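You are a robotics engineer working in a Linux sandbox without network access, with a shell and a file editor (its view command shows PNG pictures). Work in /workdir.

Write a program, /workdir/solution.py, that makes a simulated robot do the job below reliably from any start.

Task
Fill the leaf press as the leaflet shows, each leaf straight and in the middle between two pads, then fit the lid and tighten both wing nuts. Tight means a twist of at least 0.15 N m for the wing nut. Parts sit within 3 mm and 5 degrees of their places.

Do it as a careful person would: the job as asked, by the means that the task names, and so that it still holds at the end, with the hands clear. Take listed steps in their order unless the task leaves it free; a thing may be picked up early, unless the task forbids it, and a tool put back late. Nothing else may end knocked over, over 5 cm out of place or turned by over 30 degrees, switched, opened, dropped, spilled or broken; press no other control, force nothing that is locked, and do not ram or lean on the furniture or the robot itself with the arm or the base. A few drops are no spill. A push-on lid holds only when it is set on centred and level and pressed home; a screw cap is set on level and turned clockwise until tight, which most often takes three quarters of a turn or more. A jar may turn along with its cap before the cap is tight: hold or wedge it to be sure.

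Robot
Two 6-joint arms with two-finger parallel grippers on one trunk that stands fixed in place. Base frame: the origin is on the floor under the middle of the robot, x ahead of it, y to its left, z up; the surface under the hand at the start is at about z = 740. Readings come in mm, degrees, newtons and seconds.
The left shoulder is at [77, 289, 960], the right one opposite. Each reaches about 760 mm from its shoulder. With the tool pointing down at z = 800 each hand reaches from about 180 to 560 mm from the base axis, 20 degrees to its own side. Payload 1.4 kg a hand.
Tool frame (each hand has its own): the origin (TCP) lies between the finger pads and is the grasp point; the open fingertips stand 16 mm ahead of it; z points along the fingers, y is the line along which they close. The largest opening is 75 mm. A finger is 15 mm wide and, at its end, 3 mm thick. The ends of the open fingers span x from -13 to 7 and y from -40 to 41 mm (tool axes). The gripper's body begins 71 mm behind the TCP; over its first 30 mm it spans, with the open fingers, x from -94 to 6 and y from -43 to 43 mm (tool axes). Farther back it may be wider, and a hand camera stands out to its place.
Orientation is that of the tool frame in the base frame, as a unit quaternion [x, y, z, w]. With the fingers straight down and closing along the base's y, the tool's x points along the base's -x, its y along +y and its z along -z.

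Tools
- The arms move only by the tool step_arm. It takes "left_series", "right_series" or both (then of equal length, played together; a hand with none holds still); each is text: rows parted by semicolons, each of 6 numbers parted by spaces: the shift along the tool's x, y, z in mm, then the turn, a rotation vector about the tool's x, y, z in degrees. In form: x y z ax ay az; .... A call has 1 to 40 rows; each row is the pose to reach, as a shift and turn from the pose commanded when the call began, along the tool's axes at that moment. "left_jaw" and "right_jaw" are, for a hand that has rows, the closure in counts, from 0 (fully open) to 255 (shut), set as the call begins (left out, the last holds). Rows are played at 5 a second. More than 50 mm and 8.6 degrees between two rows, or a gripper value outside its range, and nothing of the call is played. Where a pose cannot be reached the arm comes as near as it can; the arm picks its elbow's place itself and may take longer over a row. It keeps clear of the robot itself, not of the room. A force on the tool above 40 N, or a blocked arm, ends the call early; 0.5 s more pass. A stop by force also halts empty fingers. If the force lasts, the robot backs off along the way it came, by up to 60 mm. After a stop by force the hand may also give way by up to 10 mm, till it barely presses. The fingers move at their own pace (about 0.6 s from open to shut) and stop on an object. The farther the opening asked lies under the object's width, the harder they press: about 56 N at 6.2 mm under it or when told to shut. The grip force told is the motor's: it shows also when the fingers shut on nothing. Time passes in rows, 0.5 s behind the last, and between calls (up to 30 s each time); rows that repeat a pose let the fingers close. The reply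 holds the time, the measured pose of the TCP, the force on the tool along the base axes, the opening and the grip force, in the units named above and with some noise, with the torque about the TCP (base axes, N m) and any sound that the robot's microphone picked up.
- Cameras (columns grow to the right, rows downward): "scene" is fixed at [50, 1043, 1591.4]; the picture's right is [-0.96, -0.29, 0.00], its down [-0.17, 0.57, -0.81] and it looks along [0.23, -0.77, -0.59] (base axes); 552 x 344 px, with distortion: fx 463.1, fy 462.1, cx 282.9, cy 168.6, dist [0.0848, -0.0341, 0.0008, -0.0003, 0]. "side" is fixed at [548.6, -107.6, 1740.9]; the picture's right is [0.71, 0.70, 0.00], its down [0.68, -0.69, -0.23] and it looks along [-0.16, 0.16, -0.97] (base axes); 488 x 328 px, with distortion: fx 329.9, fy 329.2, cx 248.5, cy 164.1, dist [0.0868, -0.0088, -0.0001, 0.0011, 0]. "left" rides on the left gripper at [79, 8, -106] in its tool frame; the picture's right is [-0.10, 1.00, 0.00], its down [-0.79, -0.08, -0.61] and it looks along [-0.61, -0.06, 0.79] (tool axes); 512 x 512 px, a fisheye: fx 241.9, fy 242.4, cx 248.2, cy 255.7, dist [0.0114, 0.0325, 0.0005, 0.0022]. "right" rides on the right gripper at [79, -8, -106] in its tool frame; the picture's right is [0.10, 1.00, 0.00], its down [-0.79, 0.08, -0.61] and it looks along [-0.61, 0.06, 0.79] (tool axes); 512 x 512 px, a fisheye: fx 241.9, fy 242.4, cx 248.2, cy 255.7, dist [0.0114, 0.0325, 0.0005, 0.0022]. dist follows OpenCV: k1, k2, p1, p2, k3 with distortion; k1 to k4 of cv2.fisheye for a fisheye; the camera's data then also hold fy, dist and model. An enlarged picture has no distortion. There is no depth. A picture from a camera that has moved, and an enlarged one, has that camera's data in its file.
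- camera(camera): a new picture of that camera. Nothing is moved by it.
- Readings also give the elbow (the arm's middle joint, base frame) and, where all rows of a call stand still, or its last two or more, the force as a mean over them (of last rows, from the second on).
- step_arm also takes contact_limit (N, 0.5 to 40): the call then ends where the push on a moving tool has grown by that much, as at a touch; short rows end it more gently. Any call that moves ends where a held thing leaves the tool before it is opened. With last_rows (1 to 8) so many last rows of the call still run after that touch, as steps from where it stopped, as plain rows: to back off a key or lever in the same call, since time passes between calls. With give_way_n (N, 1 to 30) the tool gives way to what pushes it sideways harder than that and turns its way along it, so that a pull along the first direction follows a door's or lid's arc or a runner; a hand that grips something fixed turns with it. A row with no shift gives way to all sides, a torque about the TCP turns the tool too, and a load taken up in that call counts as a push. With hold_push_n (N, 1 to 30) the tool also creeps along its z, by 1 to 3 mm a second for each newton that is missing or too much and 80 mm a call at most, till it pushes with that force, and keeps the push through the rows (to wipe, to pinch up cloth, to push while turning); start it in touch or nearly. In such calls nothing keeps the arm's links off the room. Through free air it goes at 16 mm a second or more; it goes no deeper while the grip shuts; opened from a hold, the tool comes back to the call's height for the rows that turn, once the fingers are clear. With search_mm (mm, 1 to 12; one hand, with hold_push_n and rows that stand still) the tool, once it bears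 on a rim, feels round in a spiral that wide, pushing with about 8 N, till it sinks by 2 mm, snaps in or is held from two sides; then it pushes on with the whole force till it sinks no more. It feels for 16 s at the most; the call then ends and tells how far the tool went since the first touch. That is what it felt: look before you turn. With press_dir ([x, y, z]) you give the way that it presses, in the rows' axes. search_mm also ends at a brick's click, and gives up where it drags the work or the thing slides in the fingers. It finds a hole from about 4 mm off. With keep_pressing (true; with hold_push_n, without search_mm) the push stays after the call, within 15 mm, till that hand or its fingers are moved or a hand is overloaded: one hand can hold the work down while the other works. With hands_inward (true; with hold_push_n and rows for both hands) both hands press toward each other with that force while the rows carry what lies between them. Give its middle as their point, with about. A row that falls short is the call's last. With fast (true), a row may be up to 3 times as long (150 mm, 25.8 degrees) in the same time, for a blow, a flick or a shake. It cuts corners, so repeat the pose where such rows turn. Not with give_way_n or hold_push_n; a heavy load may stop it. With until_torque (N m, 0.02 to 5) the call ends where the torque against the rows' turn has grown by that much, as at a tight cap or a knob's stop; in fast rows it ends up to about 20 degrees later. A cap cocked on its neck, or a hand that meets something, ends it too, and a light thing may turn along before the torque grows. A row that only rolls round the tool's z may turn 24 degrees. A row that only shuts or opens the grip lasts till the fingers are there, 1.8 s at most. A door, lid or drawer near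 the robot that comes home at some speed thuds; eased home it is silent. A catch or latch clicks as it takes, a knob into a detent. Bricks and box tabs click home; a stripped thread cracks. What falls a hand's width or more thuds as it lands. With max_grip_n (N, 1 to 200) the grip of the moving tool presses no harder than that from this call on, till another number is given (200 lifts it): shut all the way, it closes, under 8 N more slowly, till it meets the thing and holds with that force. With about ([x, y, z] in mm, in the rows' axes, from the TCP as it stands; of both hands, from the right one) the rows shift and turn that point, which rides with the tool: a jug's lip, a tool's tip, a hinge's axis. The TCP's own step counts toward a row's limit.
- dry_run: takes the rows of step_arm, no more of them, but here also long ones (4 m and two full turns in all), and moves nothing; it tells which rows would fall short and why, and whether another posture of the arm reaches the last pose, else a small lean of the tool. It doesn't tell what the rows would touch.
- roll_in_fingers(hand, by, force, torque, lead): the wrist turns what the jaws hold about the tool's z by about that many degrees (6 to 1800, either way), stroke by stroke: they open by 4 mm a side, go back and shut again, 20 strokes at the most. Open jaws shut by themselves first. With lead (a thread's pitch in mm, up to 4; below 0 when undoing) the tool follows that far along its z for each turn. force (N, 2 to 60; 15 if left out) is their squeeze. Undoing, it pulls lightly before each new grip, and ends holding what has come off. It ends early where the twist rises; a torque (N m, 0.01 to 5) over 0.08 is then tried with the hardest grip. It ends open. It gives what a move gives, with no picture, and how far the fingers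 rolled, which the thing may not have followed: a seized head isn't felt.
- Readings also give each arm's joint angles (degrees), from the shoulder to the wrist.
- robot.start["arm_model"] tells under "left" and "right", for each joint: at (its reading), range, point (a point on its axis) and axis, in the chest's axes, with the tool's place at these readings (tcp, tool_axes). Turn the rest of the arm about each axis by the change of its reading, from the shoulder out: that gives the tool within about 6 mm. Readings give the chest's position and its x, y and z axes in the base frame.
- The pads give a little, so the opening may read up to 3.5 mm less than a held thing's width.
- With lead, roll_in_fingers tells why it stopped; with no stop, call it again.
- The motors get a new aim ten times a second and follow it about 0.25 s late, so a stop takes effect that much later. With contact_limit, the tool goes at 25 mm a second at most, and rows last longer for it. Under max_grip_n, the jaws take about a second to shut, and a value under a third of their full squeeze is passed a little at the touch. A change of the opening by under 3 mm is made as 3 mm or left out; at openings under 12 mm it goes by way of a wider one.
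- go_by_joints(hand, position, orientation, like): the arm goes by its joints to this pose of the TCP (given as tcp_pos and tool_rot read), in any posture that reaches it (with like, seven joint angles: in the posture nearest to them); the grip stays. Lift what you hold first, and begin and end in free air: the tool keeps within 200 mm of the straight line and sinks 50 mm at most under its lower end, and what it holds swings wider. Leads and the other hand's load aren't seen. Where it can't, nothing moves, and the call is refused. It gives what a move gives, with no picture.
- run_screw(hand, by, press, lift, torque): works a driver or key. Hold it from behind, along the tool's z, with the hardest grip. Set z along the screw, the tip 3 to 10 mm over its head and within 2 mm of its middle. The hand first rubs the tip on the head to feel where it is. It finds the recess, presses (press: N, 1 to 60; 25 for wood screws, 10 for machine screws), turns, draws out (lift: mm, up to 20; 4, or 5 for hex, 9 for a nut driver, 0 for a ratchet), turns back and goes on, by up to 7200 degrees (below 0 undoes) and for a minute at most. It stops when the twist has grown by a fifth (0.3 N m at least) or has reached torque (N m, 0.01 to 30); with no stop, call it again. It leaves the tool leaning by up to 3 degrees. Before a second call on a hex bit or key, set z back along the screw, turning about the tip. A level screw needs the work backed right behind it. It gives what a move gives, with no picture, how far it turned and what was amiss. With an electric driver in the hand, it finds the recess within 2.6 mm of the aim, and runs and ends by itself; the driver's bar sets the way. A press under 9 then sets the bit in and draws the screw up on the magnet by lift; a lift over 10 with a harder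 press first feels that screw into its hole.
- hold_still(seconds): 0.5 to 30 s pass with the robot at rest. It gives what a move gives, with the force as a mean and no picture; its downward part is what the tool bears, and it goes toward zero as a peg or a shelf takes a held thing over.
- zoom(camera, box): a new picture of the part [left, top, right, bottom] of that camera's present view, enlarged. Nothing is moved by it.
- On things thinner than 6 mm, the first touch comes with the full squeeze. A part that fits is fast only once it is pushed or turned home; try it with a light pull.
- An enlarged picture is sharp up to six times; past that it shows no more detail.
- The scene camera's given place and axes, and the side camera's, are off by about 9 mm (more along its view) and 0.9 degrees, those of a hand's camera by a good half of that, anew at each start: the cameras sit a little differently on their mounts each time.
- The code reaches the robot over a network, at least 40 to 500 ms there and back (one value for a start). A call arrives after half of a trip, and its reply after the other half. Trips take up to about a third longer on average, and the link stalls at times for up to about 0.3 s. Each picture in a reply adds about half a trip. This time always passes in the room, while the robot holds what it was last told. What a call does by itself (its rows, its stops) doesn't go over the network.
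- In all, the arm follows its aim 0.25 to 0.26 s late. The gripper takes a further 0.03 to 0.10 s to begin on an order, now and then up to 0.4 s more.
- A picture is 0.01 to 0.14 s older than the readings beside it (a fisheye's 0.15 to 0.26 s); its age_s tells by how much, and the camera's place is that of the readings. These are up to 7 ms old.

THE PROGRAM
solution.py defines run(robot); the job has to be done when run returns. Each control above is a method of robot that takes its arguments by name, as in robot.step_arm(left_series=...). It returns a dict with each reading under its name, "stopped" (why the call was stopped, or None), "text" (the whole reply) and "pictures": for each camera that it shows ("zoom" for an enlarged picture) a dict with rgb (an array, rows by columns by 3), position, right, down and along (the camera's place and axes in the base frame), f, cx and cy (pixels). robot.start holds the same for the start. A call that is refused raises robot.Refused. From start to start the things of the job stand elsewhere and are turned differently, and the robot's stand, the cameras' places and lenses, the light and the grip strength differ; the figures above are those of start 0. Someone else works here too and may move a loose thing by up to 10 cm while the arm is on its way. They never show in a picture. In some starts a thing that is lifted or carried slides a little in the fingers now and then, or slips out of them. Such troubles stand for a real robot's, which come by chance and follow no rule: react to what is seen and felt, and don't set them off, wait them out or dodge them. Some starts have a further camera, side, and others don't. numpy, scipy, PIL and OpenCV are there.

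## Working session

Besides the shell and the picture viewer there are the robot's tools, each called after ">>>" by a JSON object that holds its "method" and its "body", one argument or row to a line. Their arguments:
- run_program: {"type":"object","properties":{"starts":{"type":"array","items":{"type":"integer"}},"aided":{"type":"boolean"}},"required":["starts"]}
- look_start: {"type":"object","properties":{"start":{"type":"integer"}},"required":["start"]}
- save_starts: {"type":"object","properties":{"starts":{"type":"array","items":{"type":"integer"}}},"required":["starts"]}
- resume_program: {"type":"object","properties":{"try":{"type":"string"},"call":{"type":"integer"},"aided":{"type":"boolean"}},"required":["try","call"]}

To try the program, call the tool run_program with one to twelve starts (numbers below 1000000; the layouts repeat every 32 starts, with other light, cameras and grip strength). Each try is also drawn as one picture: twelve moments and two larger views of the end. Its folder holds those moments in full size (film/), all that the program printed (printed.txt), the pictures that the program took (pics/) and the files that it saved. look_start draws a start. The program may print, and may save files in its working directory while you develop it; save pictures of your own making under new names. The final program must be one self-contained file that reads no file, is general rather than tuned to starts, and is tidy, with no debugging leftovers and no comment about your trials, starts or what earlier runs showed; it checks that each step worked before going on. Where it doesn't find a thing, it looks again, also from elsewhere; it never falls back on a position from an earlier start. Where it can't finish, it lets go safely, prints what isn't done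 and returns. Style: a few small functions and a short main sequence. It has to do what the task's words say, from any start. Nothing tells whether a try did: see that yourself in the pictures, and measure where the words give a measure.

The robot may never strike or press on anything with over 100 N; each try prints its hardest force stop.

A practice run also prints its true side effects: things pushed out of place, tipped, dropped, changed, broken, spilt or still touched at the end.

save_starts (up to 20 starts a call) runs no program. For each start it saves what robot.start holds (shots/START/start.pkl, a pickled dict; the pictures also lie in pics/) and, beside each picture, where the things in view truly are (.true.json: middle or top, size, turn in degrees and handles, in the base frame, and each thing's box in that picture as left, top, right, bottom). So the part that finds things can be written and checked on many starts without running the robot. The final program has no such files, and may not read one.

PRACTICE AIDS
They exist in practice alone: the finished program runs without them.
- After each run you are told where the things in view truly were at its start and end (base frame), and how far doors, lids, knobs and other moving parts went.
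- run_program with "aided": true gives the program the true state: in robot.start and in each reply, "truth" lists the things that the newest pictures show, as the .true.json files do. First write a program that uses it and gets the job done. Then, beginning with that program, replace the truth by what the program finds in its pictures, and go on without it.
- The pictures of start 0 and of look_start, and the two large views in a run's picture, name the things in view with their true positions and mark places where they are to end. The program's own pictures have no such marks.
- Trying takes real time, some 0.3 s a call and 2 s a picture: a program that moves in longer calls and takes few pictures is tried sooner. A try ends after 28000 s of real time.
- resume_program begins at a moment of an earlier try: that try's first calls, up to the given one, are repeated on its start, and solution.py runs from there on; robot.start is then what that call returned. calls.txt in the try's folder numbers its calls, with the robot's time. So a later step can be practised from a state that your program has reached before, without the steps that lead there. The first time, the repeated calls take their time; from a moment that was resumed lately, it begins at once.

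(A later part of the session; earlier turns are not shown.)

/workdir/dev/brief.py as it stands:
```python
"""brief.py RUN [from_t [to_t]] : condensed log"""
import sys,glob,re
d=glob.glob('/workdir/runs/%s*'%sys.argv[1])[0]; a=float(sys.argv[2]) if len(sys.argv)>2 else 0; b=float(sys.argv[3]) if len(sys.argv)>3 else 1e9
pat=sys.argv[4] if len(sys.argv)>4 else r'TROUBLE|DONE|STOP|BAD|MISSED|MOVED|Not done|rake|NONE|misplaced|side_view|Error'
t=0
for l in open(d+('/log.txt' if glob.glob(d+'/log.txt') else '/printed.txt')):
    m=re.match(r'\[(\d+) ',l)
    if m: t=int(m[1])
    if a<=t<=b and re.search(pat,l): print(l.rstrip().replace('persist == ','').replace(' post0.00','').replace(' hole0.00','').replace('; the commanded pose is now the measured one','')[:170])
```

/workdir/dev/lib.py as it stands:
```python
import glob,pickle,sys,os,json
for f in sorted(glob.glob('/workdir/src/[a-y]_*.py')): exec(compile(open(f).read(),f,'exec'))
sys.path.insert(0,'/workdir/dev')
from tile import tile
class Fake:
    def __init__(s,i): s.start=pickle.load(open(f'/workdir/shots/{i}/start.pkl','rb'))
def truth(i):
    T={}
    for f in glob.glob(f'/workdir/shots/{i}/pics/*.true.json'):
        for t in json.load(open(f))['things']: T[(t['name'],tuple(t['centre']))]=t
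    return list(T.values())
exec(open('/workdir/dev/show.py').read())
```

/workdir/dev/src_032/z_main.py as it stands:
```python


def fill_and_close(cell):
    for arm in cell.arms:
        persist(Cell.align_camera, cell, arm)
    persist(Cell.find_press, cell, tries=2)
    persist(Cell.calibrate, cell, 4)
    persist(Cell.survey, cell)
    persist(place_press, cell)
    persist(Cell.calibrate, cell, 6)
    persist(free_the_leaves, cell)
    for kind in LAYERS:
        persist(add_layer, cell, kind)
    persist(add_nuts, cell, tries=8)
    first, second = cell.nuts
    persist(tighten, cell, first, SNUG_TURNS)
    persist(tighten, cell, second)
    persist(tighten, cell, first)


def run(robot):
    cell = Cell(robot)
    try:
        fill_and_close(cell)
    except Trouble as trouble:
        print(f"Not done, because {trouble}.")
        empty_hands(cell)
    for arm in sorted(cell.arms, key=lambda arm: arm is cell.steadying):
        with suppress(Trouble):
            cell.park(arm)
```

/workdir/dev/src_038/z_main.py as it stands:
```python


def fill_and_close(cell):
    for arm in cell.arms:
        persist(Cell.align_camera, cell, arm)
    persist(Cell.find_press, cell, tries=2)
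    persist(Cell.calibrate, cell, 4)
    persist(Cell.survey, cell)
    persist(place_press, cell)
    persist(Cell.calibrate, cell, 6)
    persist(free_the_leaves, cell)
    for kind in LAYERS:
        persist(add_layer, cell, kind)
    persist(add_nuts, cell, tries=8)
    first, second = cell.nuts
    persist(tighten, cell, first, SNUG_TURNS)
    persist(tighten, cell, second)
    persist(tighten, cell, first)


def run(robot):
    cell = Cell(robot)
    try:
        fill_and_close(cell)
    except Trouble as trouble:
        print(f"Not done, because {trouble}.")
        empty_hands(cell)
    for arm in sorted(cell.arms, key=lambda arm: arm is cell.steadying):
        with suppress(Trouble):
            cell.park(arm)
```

```bash
cd /workdir; cat dev/trace.py; cat dev/mk.sh; cat dev/resume.py
```

```text
import pickle,time,sys,re
np.set_printoptions(suppress=True,linewidth=190,precision=2)
NOW=[0.0,0]
def P(T): return 'None' if T is None else '(%.1f %.1f %.1f y%.1f t%.1f)'%(*T[:3,3],yaw_of(T),tilt_of(T))
_print=print
def log(*a):
    with open('log.txt','a') as f: _print('[%.0f p%d]'%tuple(NOW),*a,file=f)
def print(*a): log(*a); _print('[%.0f]'%NOW[0],' '.join(map(str,a))[:110])
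def after(owner,name,report):
    f=owner[name] if isinstance(owner,dict) else getattr(owner,name)
    def g(*a,**k):
        try: r=f(*a,**k)
        except Trouble as e:
            if not getattr(e,'told',0): log('TROUBLE in',name,':',e); e.told=1
            raise
        s=report(r,*a,**k)
        if s: log(name,s)
        return r
    g.__name__=name
    owner.__setitem__(name,g) if isinstance(owner,dict) else setattr(owner,name,g)
LAST=[None,0,0]
def _bf(r,view,shape,guesses,spread,*a,**k):
    if not k.get('keep') and (LAST[0] is None or LAST[1]!=NOW[1] or LAST[2] is not shape or r.score>LAST[0].score): LAST[:]=r,NOW[1],shape
    with open('fits.pkl','ab') as f: pickle.dump(dict(n=NOW[1],lens={k:v for k,v in view.lens.items() if k!='rgb'},camera=view.camera,blind=np.packbits(view.blind),shape=vars(shape),guess=guesses[0],spread=spread,pose=r.pose,matched=r.matched,score=r.score),f)
after(globals(),'best_fit',_bf)
def _note(r,arm,reply,*a):
    NOW[0]=reply['t']
    if reply.get('stopped'): return arm.side+' STOP '+reply['stopped'][:150]
    x=[l[:200] for l in reply.get('text','').split('\n') if re.search('sound|heard|microphone|note|thud|click|crack',l)]
    if x: return str(x)
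after(Arm,'note',_note)
def _pic(r,*a,**k): NOW[1]+=1
after(Arm,'look',_pic); after(Arm,'look_closely',_pic)
def sc(): f=LAST[0]; return 's%.2f r%.2f post%.2f hole%.2f'%(f.score,f.roughness,f.share('post'),f.share('hole'))
after(Cell,'sight',lambda r,c,arm,kind,g,*a,**k:f'{arm.side} {kind.name} {P(g)} -> {P(r)} {sc()}')
BL=[None]
def _fb(r,view,top,h,ends):
    BL[0]=r; _bf(r,view,Shape("pad",posts=bolts(h,ends)),[r.pose],None,keep=1)
after(globals(),'fit_bolts',_fb)
def _sp(r,c,arm,*a,**k):
    b,BL[0]=BL[0],None
    return f'{arm.side} {"MISSED" if r is None else P(c.press)} top{P(LAST[0].pose)} s{LAST[0].score:.2f} '+('post%.2f'%LAST[0].share('post') if b is None else 'bolts %.2f tip%.2f off%s'%(b.score,b.share('tip'),to_six(inv(b.pose)@LAST[0].pose)[[0,1,2,5]].round(1)))
after(Cell,'sight_press',_sp)
after(Arm,'find_fingers',lambda r,arm:f'{arm.side} {to_six(r.pose)} {r.score:.2f}')
after(Arm,'measure_load',lambda r,arm,shape,g,*a,**k:f'{to_six(inv(g)@r)} w{arm.width} {sc()}')
G=globals()
after(G,'plan_move',lambda r,c,kind,pose,goals,*a,**k:f'{kind.name} {P(pose)} '+('NONE' if r is None else f'{r[0].side} at{r[1][0,3]:.0f} tilt{np.degrees(np.arctan2(r[1][0,2],-r[1][2,2])):.0f} -> {P(r[2])}'))
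after(G,'pick',lambda r,c,arm,kind,*a:f'{kind.name} '+('MOVED' if r is None else f'w{arm.width}'))
after(G,'rake',lambda r,c,kind,pose:f'{kind.name} {P(pose)} -> {P(r)}')
after(G,'misplaced',lambda r,c,arm,kind,flip,**k:f'{kind.name} {"OK" if r is None else "BAD"} {to_six(inv(c.press@turn(z=flip)@shift(z=c.filling))@LAST[0].pose)} {sc()}')
for n in ('thread_on','add_nuts','screw_down','look_past_load','place_press','fetch','steady','start_nut','fetch_nut','empty_hands'): after(G,n,lambda r,*a,**k:None)
after(G,'sight_nut',lambda r,c,arm,p,*a,**k:f'{arm.side} {p[:2]} -> {P(r)}')
after(G,'sight_upright_nut',lambda r,arm,p,*a:f'{arm.side} {P(r)} off {(r[:3,3]-p).round(1)} s{LAST[0].score:.2f}')
after(Cell,'fit_stack',lambda r,c,arm,*a,**k:f'{arm.side} {P(LAST[0].pose)} s{LAST[0].score:.2f}' if k else None)
after(Arm,'travel',lambda r,arm,T,*a,**k:f'{arm.side} off {(arm.pose[:3,3]-T[:3,3]).round(1)} q{arm.q.round()}' if norm(arm.pose[:3,3]-T[:3,3])>8 else None)
after(G,'check_nut',lambda r,c,arm,e:f'{arm.side} {e} OK')
after(G,'side_view_error',lambda r,*a:str(to_six(r)[[0,1,2,5]].round(1)))
after(G,'stroke',lambda r,c,arm,e,n:f'{arm.side} turns {c.nuts[e]:.2f} {"TIGHT" if r is None else P(r)}')
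after(G,'lay_leaf',lambda r,c,arm,kind,held,flip:f'before release {to_six(inv(c.press@turn(z=flip)@shift(z=c.filling))@LAST[0].pose).round(1)}')
after(G,'grip_nut',lambda r,c,arm,nut,h,t,*a,**k:f'{arm.side} rel{wrap(h-yaw_of(nut)):.0f} tilt{t} '+('MOVED' if r is None else f'w{arm.width}'))
after(G,'turn_about',lambda r,arm,p,deg,*a,**k:f'{arm.side} {deg:.0f} yaw{yaw_of(arm.pose@DOWN):.0f} F{arm.force} M{arm.moment} w{arm.width}' if deg<0 else None)

CALLS=[0]
def count_calls(robot):
    class R:
        start=robot.start; Refused=robot.Refused
        def __getattr__(s,n):
            f=getattr(robot,n)
            def g(*a,**k):
                r=f(*a,**k); CALLS[0]+=1; R.last=r
                if 'truth' in r and r['truth']: R.truth=r['truth']
                return r
            return g
    return R()
def freeze(cell):
    K=[BASE,LID,BLOTTER,RED,YELLOW,GREEN]
    d=dict(vars(cell)); arms=cell.arms
    st=dict(arms=[{k:v for k,v in vars(a).items() if k not in('robot','reply','lens')} for a in arms],marks=cell.calibration.marks,
        sightings=[(arms.index(s[0]),*s[1:]) for s in cell.calibration.sightings],bare=np.packbits(cell.chart.bare),steep=(cell.chart.steepness*100).astype(np.uint8),
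        layers=[K.index(k) for k in cell.layers],parked=[arms.index(a) for a in cell.parked],steadying=None if cell.steadying is None else arms.index(cell.steadying),
        rest={k:v for k,v in d.items() if k not in('arms','left','right','calibration','chart','layers','parked','steadying')},now=list(NOW),calls=CALLS[0])
    return st
def thaw(robot,st):
    K=[BASE,LID,BLOTTER,RED,YELLOW,GREEN]
    cell=Cell.__new__(Cell); arms=[]
    for d in st['arms']:
        a=Arm.__new__(Arm); vars(a).update(d); a.robot=robot; arms.append(a); a.lens=robot.camera(camera=a.side)['pictures'][a.side]; NOW[1]+=1
    cell.arms=cell.left,cell.right=tuple(arms); cell.calibration=Calibration(cell.arms); cell.calibration.marks=st['marks']
    cell.calibration.sightings=[(arms[s[0]],*s[1:]) for s in st['sightings']]; cell.chart=Chart()
    cell.chart.bare=np.unpackbits(st['bare'])[:cell.chart.bare.size].reshape(cell.chart.bare.shape)>0; cell.chart.steepness=st['steep']/100
    cell.layers=[K[i] for i in st['layers']]; cell.parked={arms[i] for i in st['parked']}; cell.steadying=None if st['steadying'] is None else arms[st['steadying']]
    cell.misses=0; cell.lost=None; vars(cell).update(st['rest']); CALLS[0]+=st['calls']; return cell
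def show_truth(cell,names=('press','pad','leaf','lid','nut')):
    R=cell.left.robot
    if 'truth' not in R.start or not cell.layers: return
    r=R.camera(camera='scene'); NOW[1]+=1
    ts=[t for t in r['truth'] if norm(np.array(t['centre'][:2])-cell.press[:2,3])<100]
    b=[t for t in ts if t['name']=='press base']
    if not b: return
    B=level(*b[0]['centre'],b[0]['yaw']); s='base %s y%.0f |'%(b[0]['centre'][:2],b[0]['yaw'])
    for t in sorted(ts,key=lambda t:t['centre'][2]):
        if t is not b[0] and any(n in t['name'] for n in names):
            x,y,_=carry(inv(B),t['centre']); s+=' %s(%.1f %.1f %.0f y%.0f%s)'%({'blotting':'p','press':'LID'}.get(t['name'].split()[0],t['name'][:3].upper()),x,y,t['centre'][2],wrap(t['yaw']-b[0]['yaw'],180),' t%.0f'%t['tilt'] if t.get('tilt') else '')
    log('  T',s)
after(G,'stroke',lambda r,c,*a:show_truth(c))
after(G,'steady',lambda r,c,*a:show_truth(c))
def _persist(r,step,cell,*a,**k):
    show_truth(cell)
    pickle.dump(freeze(cell),open('state_%d.pkl'%CALLS[0],'wb')); return f'== DONE {step.__name__} {getattr(a[0],"name","") if a else ""} call {CALLS[0]} cpu {time.process_time():.0f}'
after(G,'persist',_persist)
_init=Cell.__init__
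Cell.__init__=lambda s,robot:_init(s,count_calls(robot))
after(Arm,'land',lambda r,arm,T:f'{arm.side} from {T[2,3]:.1f} got {r:.1f} lateral {(inv(T)@arm.pose)[:2,3].round(1)} F{arm.force}')
after(G,'seat_nut',lambda r,arm,hand,held:f'{arm.side} at {(inv(hand)@arm.pose)[:3,3].round(1)}')
#!/bin/bash
cd /workdir; cat src/[a-y]_*.py "$@" > solution.py; python3 -m py_compile solution.py && rm -rf __pycache__
"""resume.py RUN CALL BODYFILE : builds solution.py that thaws the saved state and runs go(cell) from BODYFILE"""
import sys,glob,base64,zlib,subprocess
d=glob.glob('/workdir/runs/%s*'%sys.argv[1])[0]
b=base64.b64encode(zlib.compress(open(f'{d}/state_{sys.argv[2]}.pkl','rb').read())).decode()
open('/tmp/tail.py','w').write(open(sys.argv[3]).read()+f'''
import base64,zlib
def run(robot):
    st=pickle.loads(zlib.decompress(base64.b64decode("{b}")))
    R=count_calls(robot)
    import copy
    cell=thaw(R,st); NOW[0]=st['now'][0]
    go(cell)
''')
subprocess.run(['/workdir/dev/mk.sh','dev/trace.py','src/z_main.py','/tmp/tail.py'])
```

```bash
cd /workdir; python dev/brief.py 038_start15 0 2000 'TROUBLE|sight_press|bolts|look_past|lay_leaf|DONE' | sed -n 1,140p
```

```text
[8 p2] DONE align_camera  call 5 cpu 1
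[18 p4] DONE align_camera  call 10 cpu 1
[26 p6] sight_press left (409.7 192.6 742.0 y177.3 t0.0) top(373.5 199.4 743.3 y177.3 t5.0) s0.95 post0.92
[26 p6] DONE find_press  call 14 cpu 2
[30 p7] sight_press left (412.7 191.1 741.9 y176.3 t0.0) top(410.3 191.3 740.4 y177.1 t0.2) s0.96 post0.97
[34 p8] sight_press left (410.5 191.4 741.9 y176.2 t0.0) top(412.2 190.9 741.6 y176.3 t0.2) s0.94 post0.94
[39 p9] sight_press left (410.1 191.8 742.0 y177.4 t0.0) top(411.4 192.7 742.6 y176.5 t0.7) s0.95 post0.94
[42 p10] sight_press left (410.5 191.5 741.9 y176.8 t0.0) top(409.4 192.0 741.8 y177.4 t0.6) s0.97 post1.00
[51 p11] sight_press right (403.2 174.6 742.0 y173.7 t0.0) top(388.1 201.2 751.1 y175.4 t3.9) s0.96 post0.97
[57 p12] sight_press right (403.2 174.1 742.1 y173.7 t0.0) top(402.0 174.8 742.1 y173.8 t0.1) s0.95 post0.97
[61 p13] sight_press right (401.8 172.7 741.6 y173.2 t0.0) top(399.9 176.4 741.0 y174.1 t0.4) s0.95 post0.92
[63 p14] sight_press right (400.8 171.3 741.6 y172.9 t0.0) top(400.1 174.0 740.9 y173.5 t0.2) s0.98 post0.97
[63 p14] DONE calibrate  call 33 cpu 3
[92 p21] DONE survey  call 49 cpu 4
[124 p29] sight_press left (402.1 171.4 742.1 y172.7 t0.0) top(401.5 171.8 742.4 y172.8 t0.2) s0.97 post0.96
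[128 p30] sight_press left (401.8 170.2 742.0 y172.7 t0.0) top(401.7 170.2 741.9 y172.7 t0.1) s0.95 post0.96
[148 p31] sight_press left (289.5 89.1 742.2 y80.2 t0.0) top(289.5 89.1 742.3 y80.2 t0.3) s0.95 post0.97
[148 p31] DONE place_press  call 80 cpu 7
[151 p32] sight_press left (289.1 88.9 742.1 y80.1 t0.0) top(289.3 88.7 742.3 y80.1 t0.1) s0.98 post1.00
[155 p33] sight_press left (289.9 88.6 742.4 y79.8 t0.0) top(289.9 89.4 742.7 y80.0 t0.3) s0.94 post0.88
[160 p34] sight_press left MISSED top(290.0 88.1 741.7 y79.9 t0.1) s0.64 post0.92
[163 p36] sight_press left (289.5 89.8 741.8 y79.9 t0.0) top(290.1 89.5 741.3 y80.0 t0.2) s0.99 post0.99
[168 p37] sight_press left (289.5 89.6 741.9 y80.1 t0.0) top(289.8 88.8 741.9 y79.9 t0.3) s0.96 post1.00
[173 p38] sight_press left (291.9 86.6 741.1 y80.5 t0.0) top(289.9 87.6 740.0 y80.1 t1.2) s0.91 post0.82
[176 p39] sight_press left (291.4 87.5 742.1 y80.6 t0.0) top(291.0 88.4 741.5 y80.7 t0.1) s0.85 post0.82
[186 p40] sight_press right (293.2 88.5 741.9 y80.7 t0.0) top(292.7 86.6 741.7 y80.6 t0.4) s0.91 post0.92
[190 p41] sight_press right (292.5 88.6 742.2 y80.7 t0.0) top(290.9 89.1 742.9 y80.8 t0.9) s0.94 post0.94
[196 p42] sight_press right (291.8 88.1 742.1 y80.4 t0.0) top(290.1 85.5 740.9 y80.5 t0.6) s0.95 post0.94
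[199 p43] sight_press right (292.1 88.7 742.6 y80.7 t0.0) top(291.8 88.1 743.3 y80.8 t0.3) s0.94 post0.91
[204 p44] sight_press right (291.9 88.4 742.5 y80.5 t0.0) top(291.9 88.6 743.2 y80.4 t0.4) s0.95 post0.97
[207 p45] sight_press right (291.9 88.5 741.9 y80.5 t0.0) top(292.6 89.8 742.5 y80.5 t0.4) s0.94 post0.94
[207 p45] DONE calibrate  call 109 cpu 10
[217 p50] DONE free_the_leaves  call 117 cpu 12
[232 p53] sight_press left (291.4 87.7 742.1 y80.5 t0.0) top(291.3 87.8 742.1 y80.5 t0.2) s0.93 post0.92
[252 p56] sight_press left (291.7 87.5 742.3 y80.6 t0.0) top(291.6 87.9 742.7 y80.6 t0.1) s0.89 post0.76
[268 p59] sight_press left (291.6 87.1 743.8 y80.5 t0.0) top(291.3 88.7 744.8 y80.7 t0.3) s0.99 bolts 0.94 tip0.78 off[ 1.   0.3 -0.1  0.2]
[268 p60] DONE add_layer pad call 145 cpu 13
[305 p65] sight_press right MISSED top(292.6 89.8 745.3 y80.8 t0.2) s1.00 bolts 0.00 tip0.00 off[0.  0.1 3.3 0. ]
[305 p65] TROUBLE in look_past_load : the press cannot be measured
[353 p69] sight_press right (292.5 89.3 742.8 y80.7 t0.0) top(292.3 90.0 745.8 y80.9 t0.1) s1.00 bolts 1.00 tip1.00 off[1.  0.4 1.8 0.2]
[356 p70] sight_press right (292.6 88.8 742.5 y80.8 t0.0) top(292.3 89.5 744.7 y80.8 t0.3) s0.99 bolts 0.99 tip0.97 off[0.9 0.4 1.3 0.1]
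[364 p71] sight_press right (292.1 89.0 742.1 y80.9 t0.0) top(291.8 89.9 743.7 y81.0 t0.3) s0.99 bolts 0.99 tip0.94 off[0.9 0.5 1.5 0.2]
[373 p72] sight_press right (292.0 89.2 742.1 y80.8 t0.0) top(291.6 90.1 743.8 y81.0 t0.3) s0.99 bolts 0.97 tip0.92 off[0.8 0.5 1.6 0.2]
[381 p73] sight_press right (292.2 88.7 742.0 y80.7 t0.0) top(291.9 89.6 743.6 y80.8 t0.3) s0.98 bolts 0.99 tip0.97 off[0.8 0.4 1.7 0.2]
[381 p73] lay_leaf before release [ 0.6 -0.  10.4 -0.2 -0.2 -0.1]
[384 p74] sight_press right (290.5 90.0 742.0 y79.4 t0.0) top(291.9 89.8 744.7 y81.0 t0.4) s0.99 bolts 0.99 tip1.00 off[-0.4  0.7  3.2 -0.2]
[384 p75] DONE add_layer red leaf call 196 cpu 18
[403 p78] sight_press left (292.1 87.9 742.6 y80.5 t0.0) top(291.9 89.1 743.9 y80.7 t0.4) s0.99 bolts 0.92 tip1.00 off[1.2 0.2 1.2 0.2]
[420 p81] sight_press left (291.3 88.0 740.8 y81.4 t0.0) top(292.1 88.4 743.7 y80.9 t0.5) s0.99 bolts 0.79 tip0.94 off[ 0.8 -0.5  3.7 -0.5]
[434 p84] sight_press left (291.7 87.4 744.2 y80.3 t0.0) top(291.7 88.4 744.7 y80.3 t0.5) s0.98 bolts 0.85 tip0.73 off[ 0.6 -0.  -0.8  0. ]
[434 p85] DONE add_layer pad call 223 cpu 20
[468 p90] sight_press right MISSED top(292.5 88.5 744.1 y80.5 t0.3) s1.00 bolts 0.00 tip0.00 off[-0.1  0.1  2.1 -0. ]
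[468 p90] TROUBLE in look_past_load : the press cannot be measured
[514 p94] sight_press right MISSED top(292.3 88.2 743.7 y80.6 t0.3) s1.00 bolts 0.00 tip0.00 off[-0.1  0.1  1.7 -0. ]
[514 p94] TROUBLE in look_past_load : the press cannot be measured
[561 p98] sight_press right MISSED top(292.4 88.5 744.0 y80.6 t0.3) s1.00 bolts 0.00 tip0.00 off[-0.1  0.1  2.  -0. ]
[561 p98] TROUBLE in look_past_load : the press cannot be measured
[609 p102] sight_press right (292.5 89.1 742.3 y81.0 t0.0) top(292.5 88.4 744.1 y80.7 t0.3) s1.00 bolts 0.55 tip1.00 off[-0.7 -0.   1.7 -0.3]
[611 p103] sight_press right (292.5 88.7 741.9 y80.7 t0.0) top(292.2 88.0 743.3 y80.6 t0.3) s0.98 bolts 1.00 tip1.00 off[-0.7  0.1  1.4 -0.2]
[620 p104] sight_press right (292.0 88.8 741.7 y80.6 t0.0) top(291.7 88.4 743.7 y80.5 t0.8) s0.98 bolts 0.95 tip0.83 off[-0.5  0.1  2.2 -0. ]
[628 p105] sight_press right (291.8 88.5 742.2 y80.7 t0.0) top(291.6 87.8 743.9 y80.6 t0.3) s0.98 bolts 0.99 tip0.97 off[-0.7 -0.   1.6 -0.1]
[637 p106] sight_press right (291.8 88.9 742.1 y80.7 t0.0) top(291.6 88.2 743.6 y80.6 t0.2) s0.98 bolts 0.99 tip0.97 off[-0.6  0.   1.4 -0.1]
[645 p107] sight_press right (292.1 89.0 742.3 y80.7 t0.0) top(291.9 88.3 743.7 y80.6 t0.3) s0.98 bolts 1.00 tip1.00 off[-0.7 -0.   1.3 -0.1]
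[645 p107] lay_leaf before release [ 0.4  0.2  9.7  0.1 -0.5  0.1]
[649 p108] sight_press right (293.1 88.9 742.7 y80.6 t0.0) top(292.9 88.3 744.7 y80.5 t0.4) s0.99 bolts 0.97 tip1.00 off[-0.6  0.2  1.6 -0.2]
[649 p109] DONE add_layer yellow leaf call 314 cpu 28
[667 p112] sight_press left (292.3 87.7 742.2 y80.5 t0.0) top(292.2 87.4 743.2 y80.3 t0.6) s0.99 bolts 0.96 tip1.00 off[-0.3 -0.1  1.  -0.2]
[685 p115] sight_press left (291.5 88.1 740.9 y81.3 t0.0) top(292.1 87.4 743.7 y80.7 t0.7) s0.99 bolts 0.85 tip0.93 off[-0.4 -0.6  3.5 -0.6]
[704 p118] sight_press left (292.1 88.2 742.0 y80.6 t0.0) top(291.8 89.3 744.1 y80.4 t0.3) s0.99 bolts 0.90 tip0.84 off[ 1.1  0.5  2.1 -0.2]
[704 p119] DONE add_layer pad call 343 cpu 31
[733 p124] sight_press right (293.2 88.0 742.0 y79.3 t0.0) top(291.4 88.3 744.3 y80.2 t0.0) s1.00 bolts 0.98 tip1.00 off[ 0.1  0.6  2.  -0.1]
[736 p125] sight_press right (291.9 88.4 742.7 y80.6 t0.0) top(291.2 88.3 743.8 y80.3 t0.2) s1.00 bolts 0.99 tip0.97 off[ 0.5  0.7  0.3 -0.3]
[744 p126] sight_press right (292.0 88.3 742.1 y80.4 t0.0) top(291.4 88.4 743.0 y80.2 t0.4) s0.98 bolts 0.97 tip0.97 off[ 0.   0.7  0.8 -0.2]
[753 p127] sight_press right (291.6 88.7 742.5 y80.6 t0.0) top(290.8 88.8 743.4 y80.4 t0.3) s0.98 bolts 0.96 tip0.88 off[ 0.3  0.8  0.5 -0.2]
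[761 p128] sight_press right (291.6 89.0 742.1 y80.5 t0.0) top(290.9 89.0 742.9 y80.3 t0.5) s0.98 bolts 0.94 tip0.94 off[ 0.1  0.8  0.7 -0.2]
[761 p128] lay_leaf before release [ 0.2 -0.4  9.5 -0.1 -0.2 -0.1]
[764 p129] sight_press right (292.2 89.1 742.2 y80.6 t0.0) top(291.7 88.8 744.1 y80.4 t0.4) s0.99 bolts 0.98 tip1.00 off[-0.3  0.5  1.8 -0.2]
[764 p130] DONE add_layer green leaf call 374 cpu 34
[783 p134] sight_press left (292.4 88.7 741.8 y80.6 t0.0) top(292.0 89.3 742.9 y80.4 t0.6) s0.99 bolts 1.00 tip1.00 off[ 0.7  0.4  1.4 -0.3]
[810 p137] sight_press left (291.9 88.5 742.5 y80.4 t0.0) top(291.3 89.1 743.8 y80.3 t0.5) s0.99 bolts 0.88 tip0.96 off[ 0.4  0.6  0.9 -0.2]
[834 p140] sight_press left (291.9 88.4 741.9 y80.5 t0.0) top(292.4 89.5 744.1 y80.3 t0.1) s1.00 bolts 0.95 tip0.97 off[ 1.2 -0.3  2.3 -0.3]
[834 p141] DONE add_layer pad call 406 cpu 38
[850 p144] sight_press right (292.0 88.9 742.1 y80.7 t0.0) top(292.0 88.9 743.3 y80.4 t0.3) s1.00 bolts 1.00 tip1.00 off[-0.1 -0.   1.1 -0.3]
[870 p147] sight_press right (294.3 89.8 742.1 y80.6 t0.0) top(294.2 89.7 742.9 y80.2 t0.4) s0.98 bolts 0.85 tip1.00 off[-0.1  0.1  0.8 -0.4]
[885 p150] sight_press right (293.2 89.5 742.0 y80.9 t0.0) top(292.5 89.2 744.4 y80.8 t0.1) s1.00 bolts 0.72 tip1.00 off[0.  0.3 1.9 0.3]
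[885 p151] DONE add_layer lid call 434 cpu 41
[923 p158] sight_press left (292.9 89.5 740.9 y80.6 t0.0) top(291.9 89.4 742.8 y80.7 t0.5) s1.00 bolts 0.53 tip0.94 off[-0.5  0.7  2.8  0.1]
[988 p160] sight_press left (292.4 90.6 742.0 y81.2 t0.0) top(293.8 90.9 744.1 y80.8 t1.7) s0.94 bolts 0.62 tip1.00 off[ 0.5 -1.3  2.1 -0.3]
[1030 p171] sight_press left (291.7 89.9 742.0 y80.6 t0.0) top(292.2 89.3 743.7 y80.6 t0.9) s0.95 bolts 0.00 tip0.00 off[-0.6 -0.5  1.7  0. ]
[1099 p173] sight_press left (293.4 89.7 742.0 y81.1 t0.0) top(294.6 89.7 744.8 y81.1 t1.3) s0.97
[1099 p175] DONE add_nuts  call 555 cpu 52
[1314 p199] DONE tighten  call 640 cpu 58
[1590 p231] DONE tighten  call 755 cpu 65
[1664 p239] DONE tighten  call 787 cpu 66
```

```bash
cd /workdir; python dev/fits.py 038_start15 65 69 90 102 171 124
```

```text
(no output)
```

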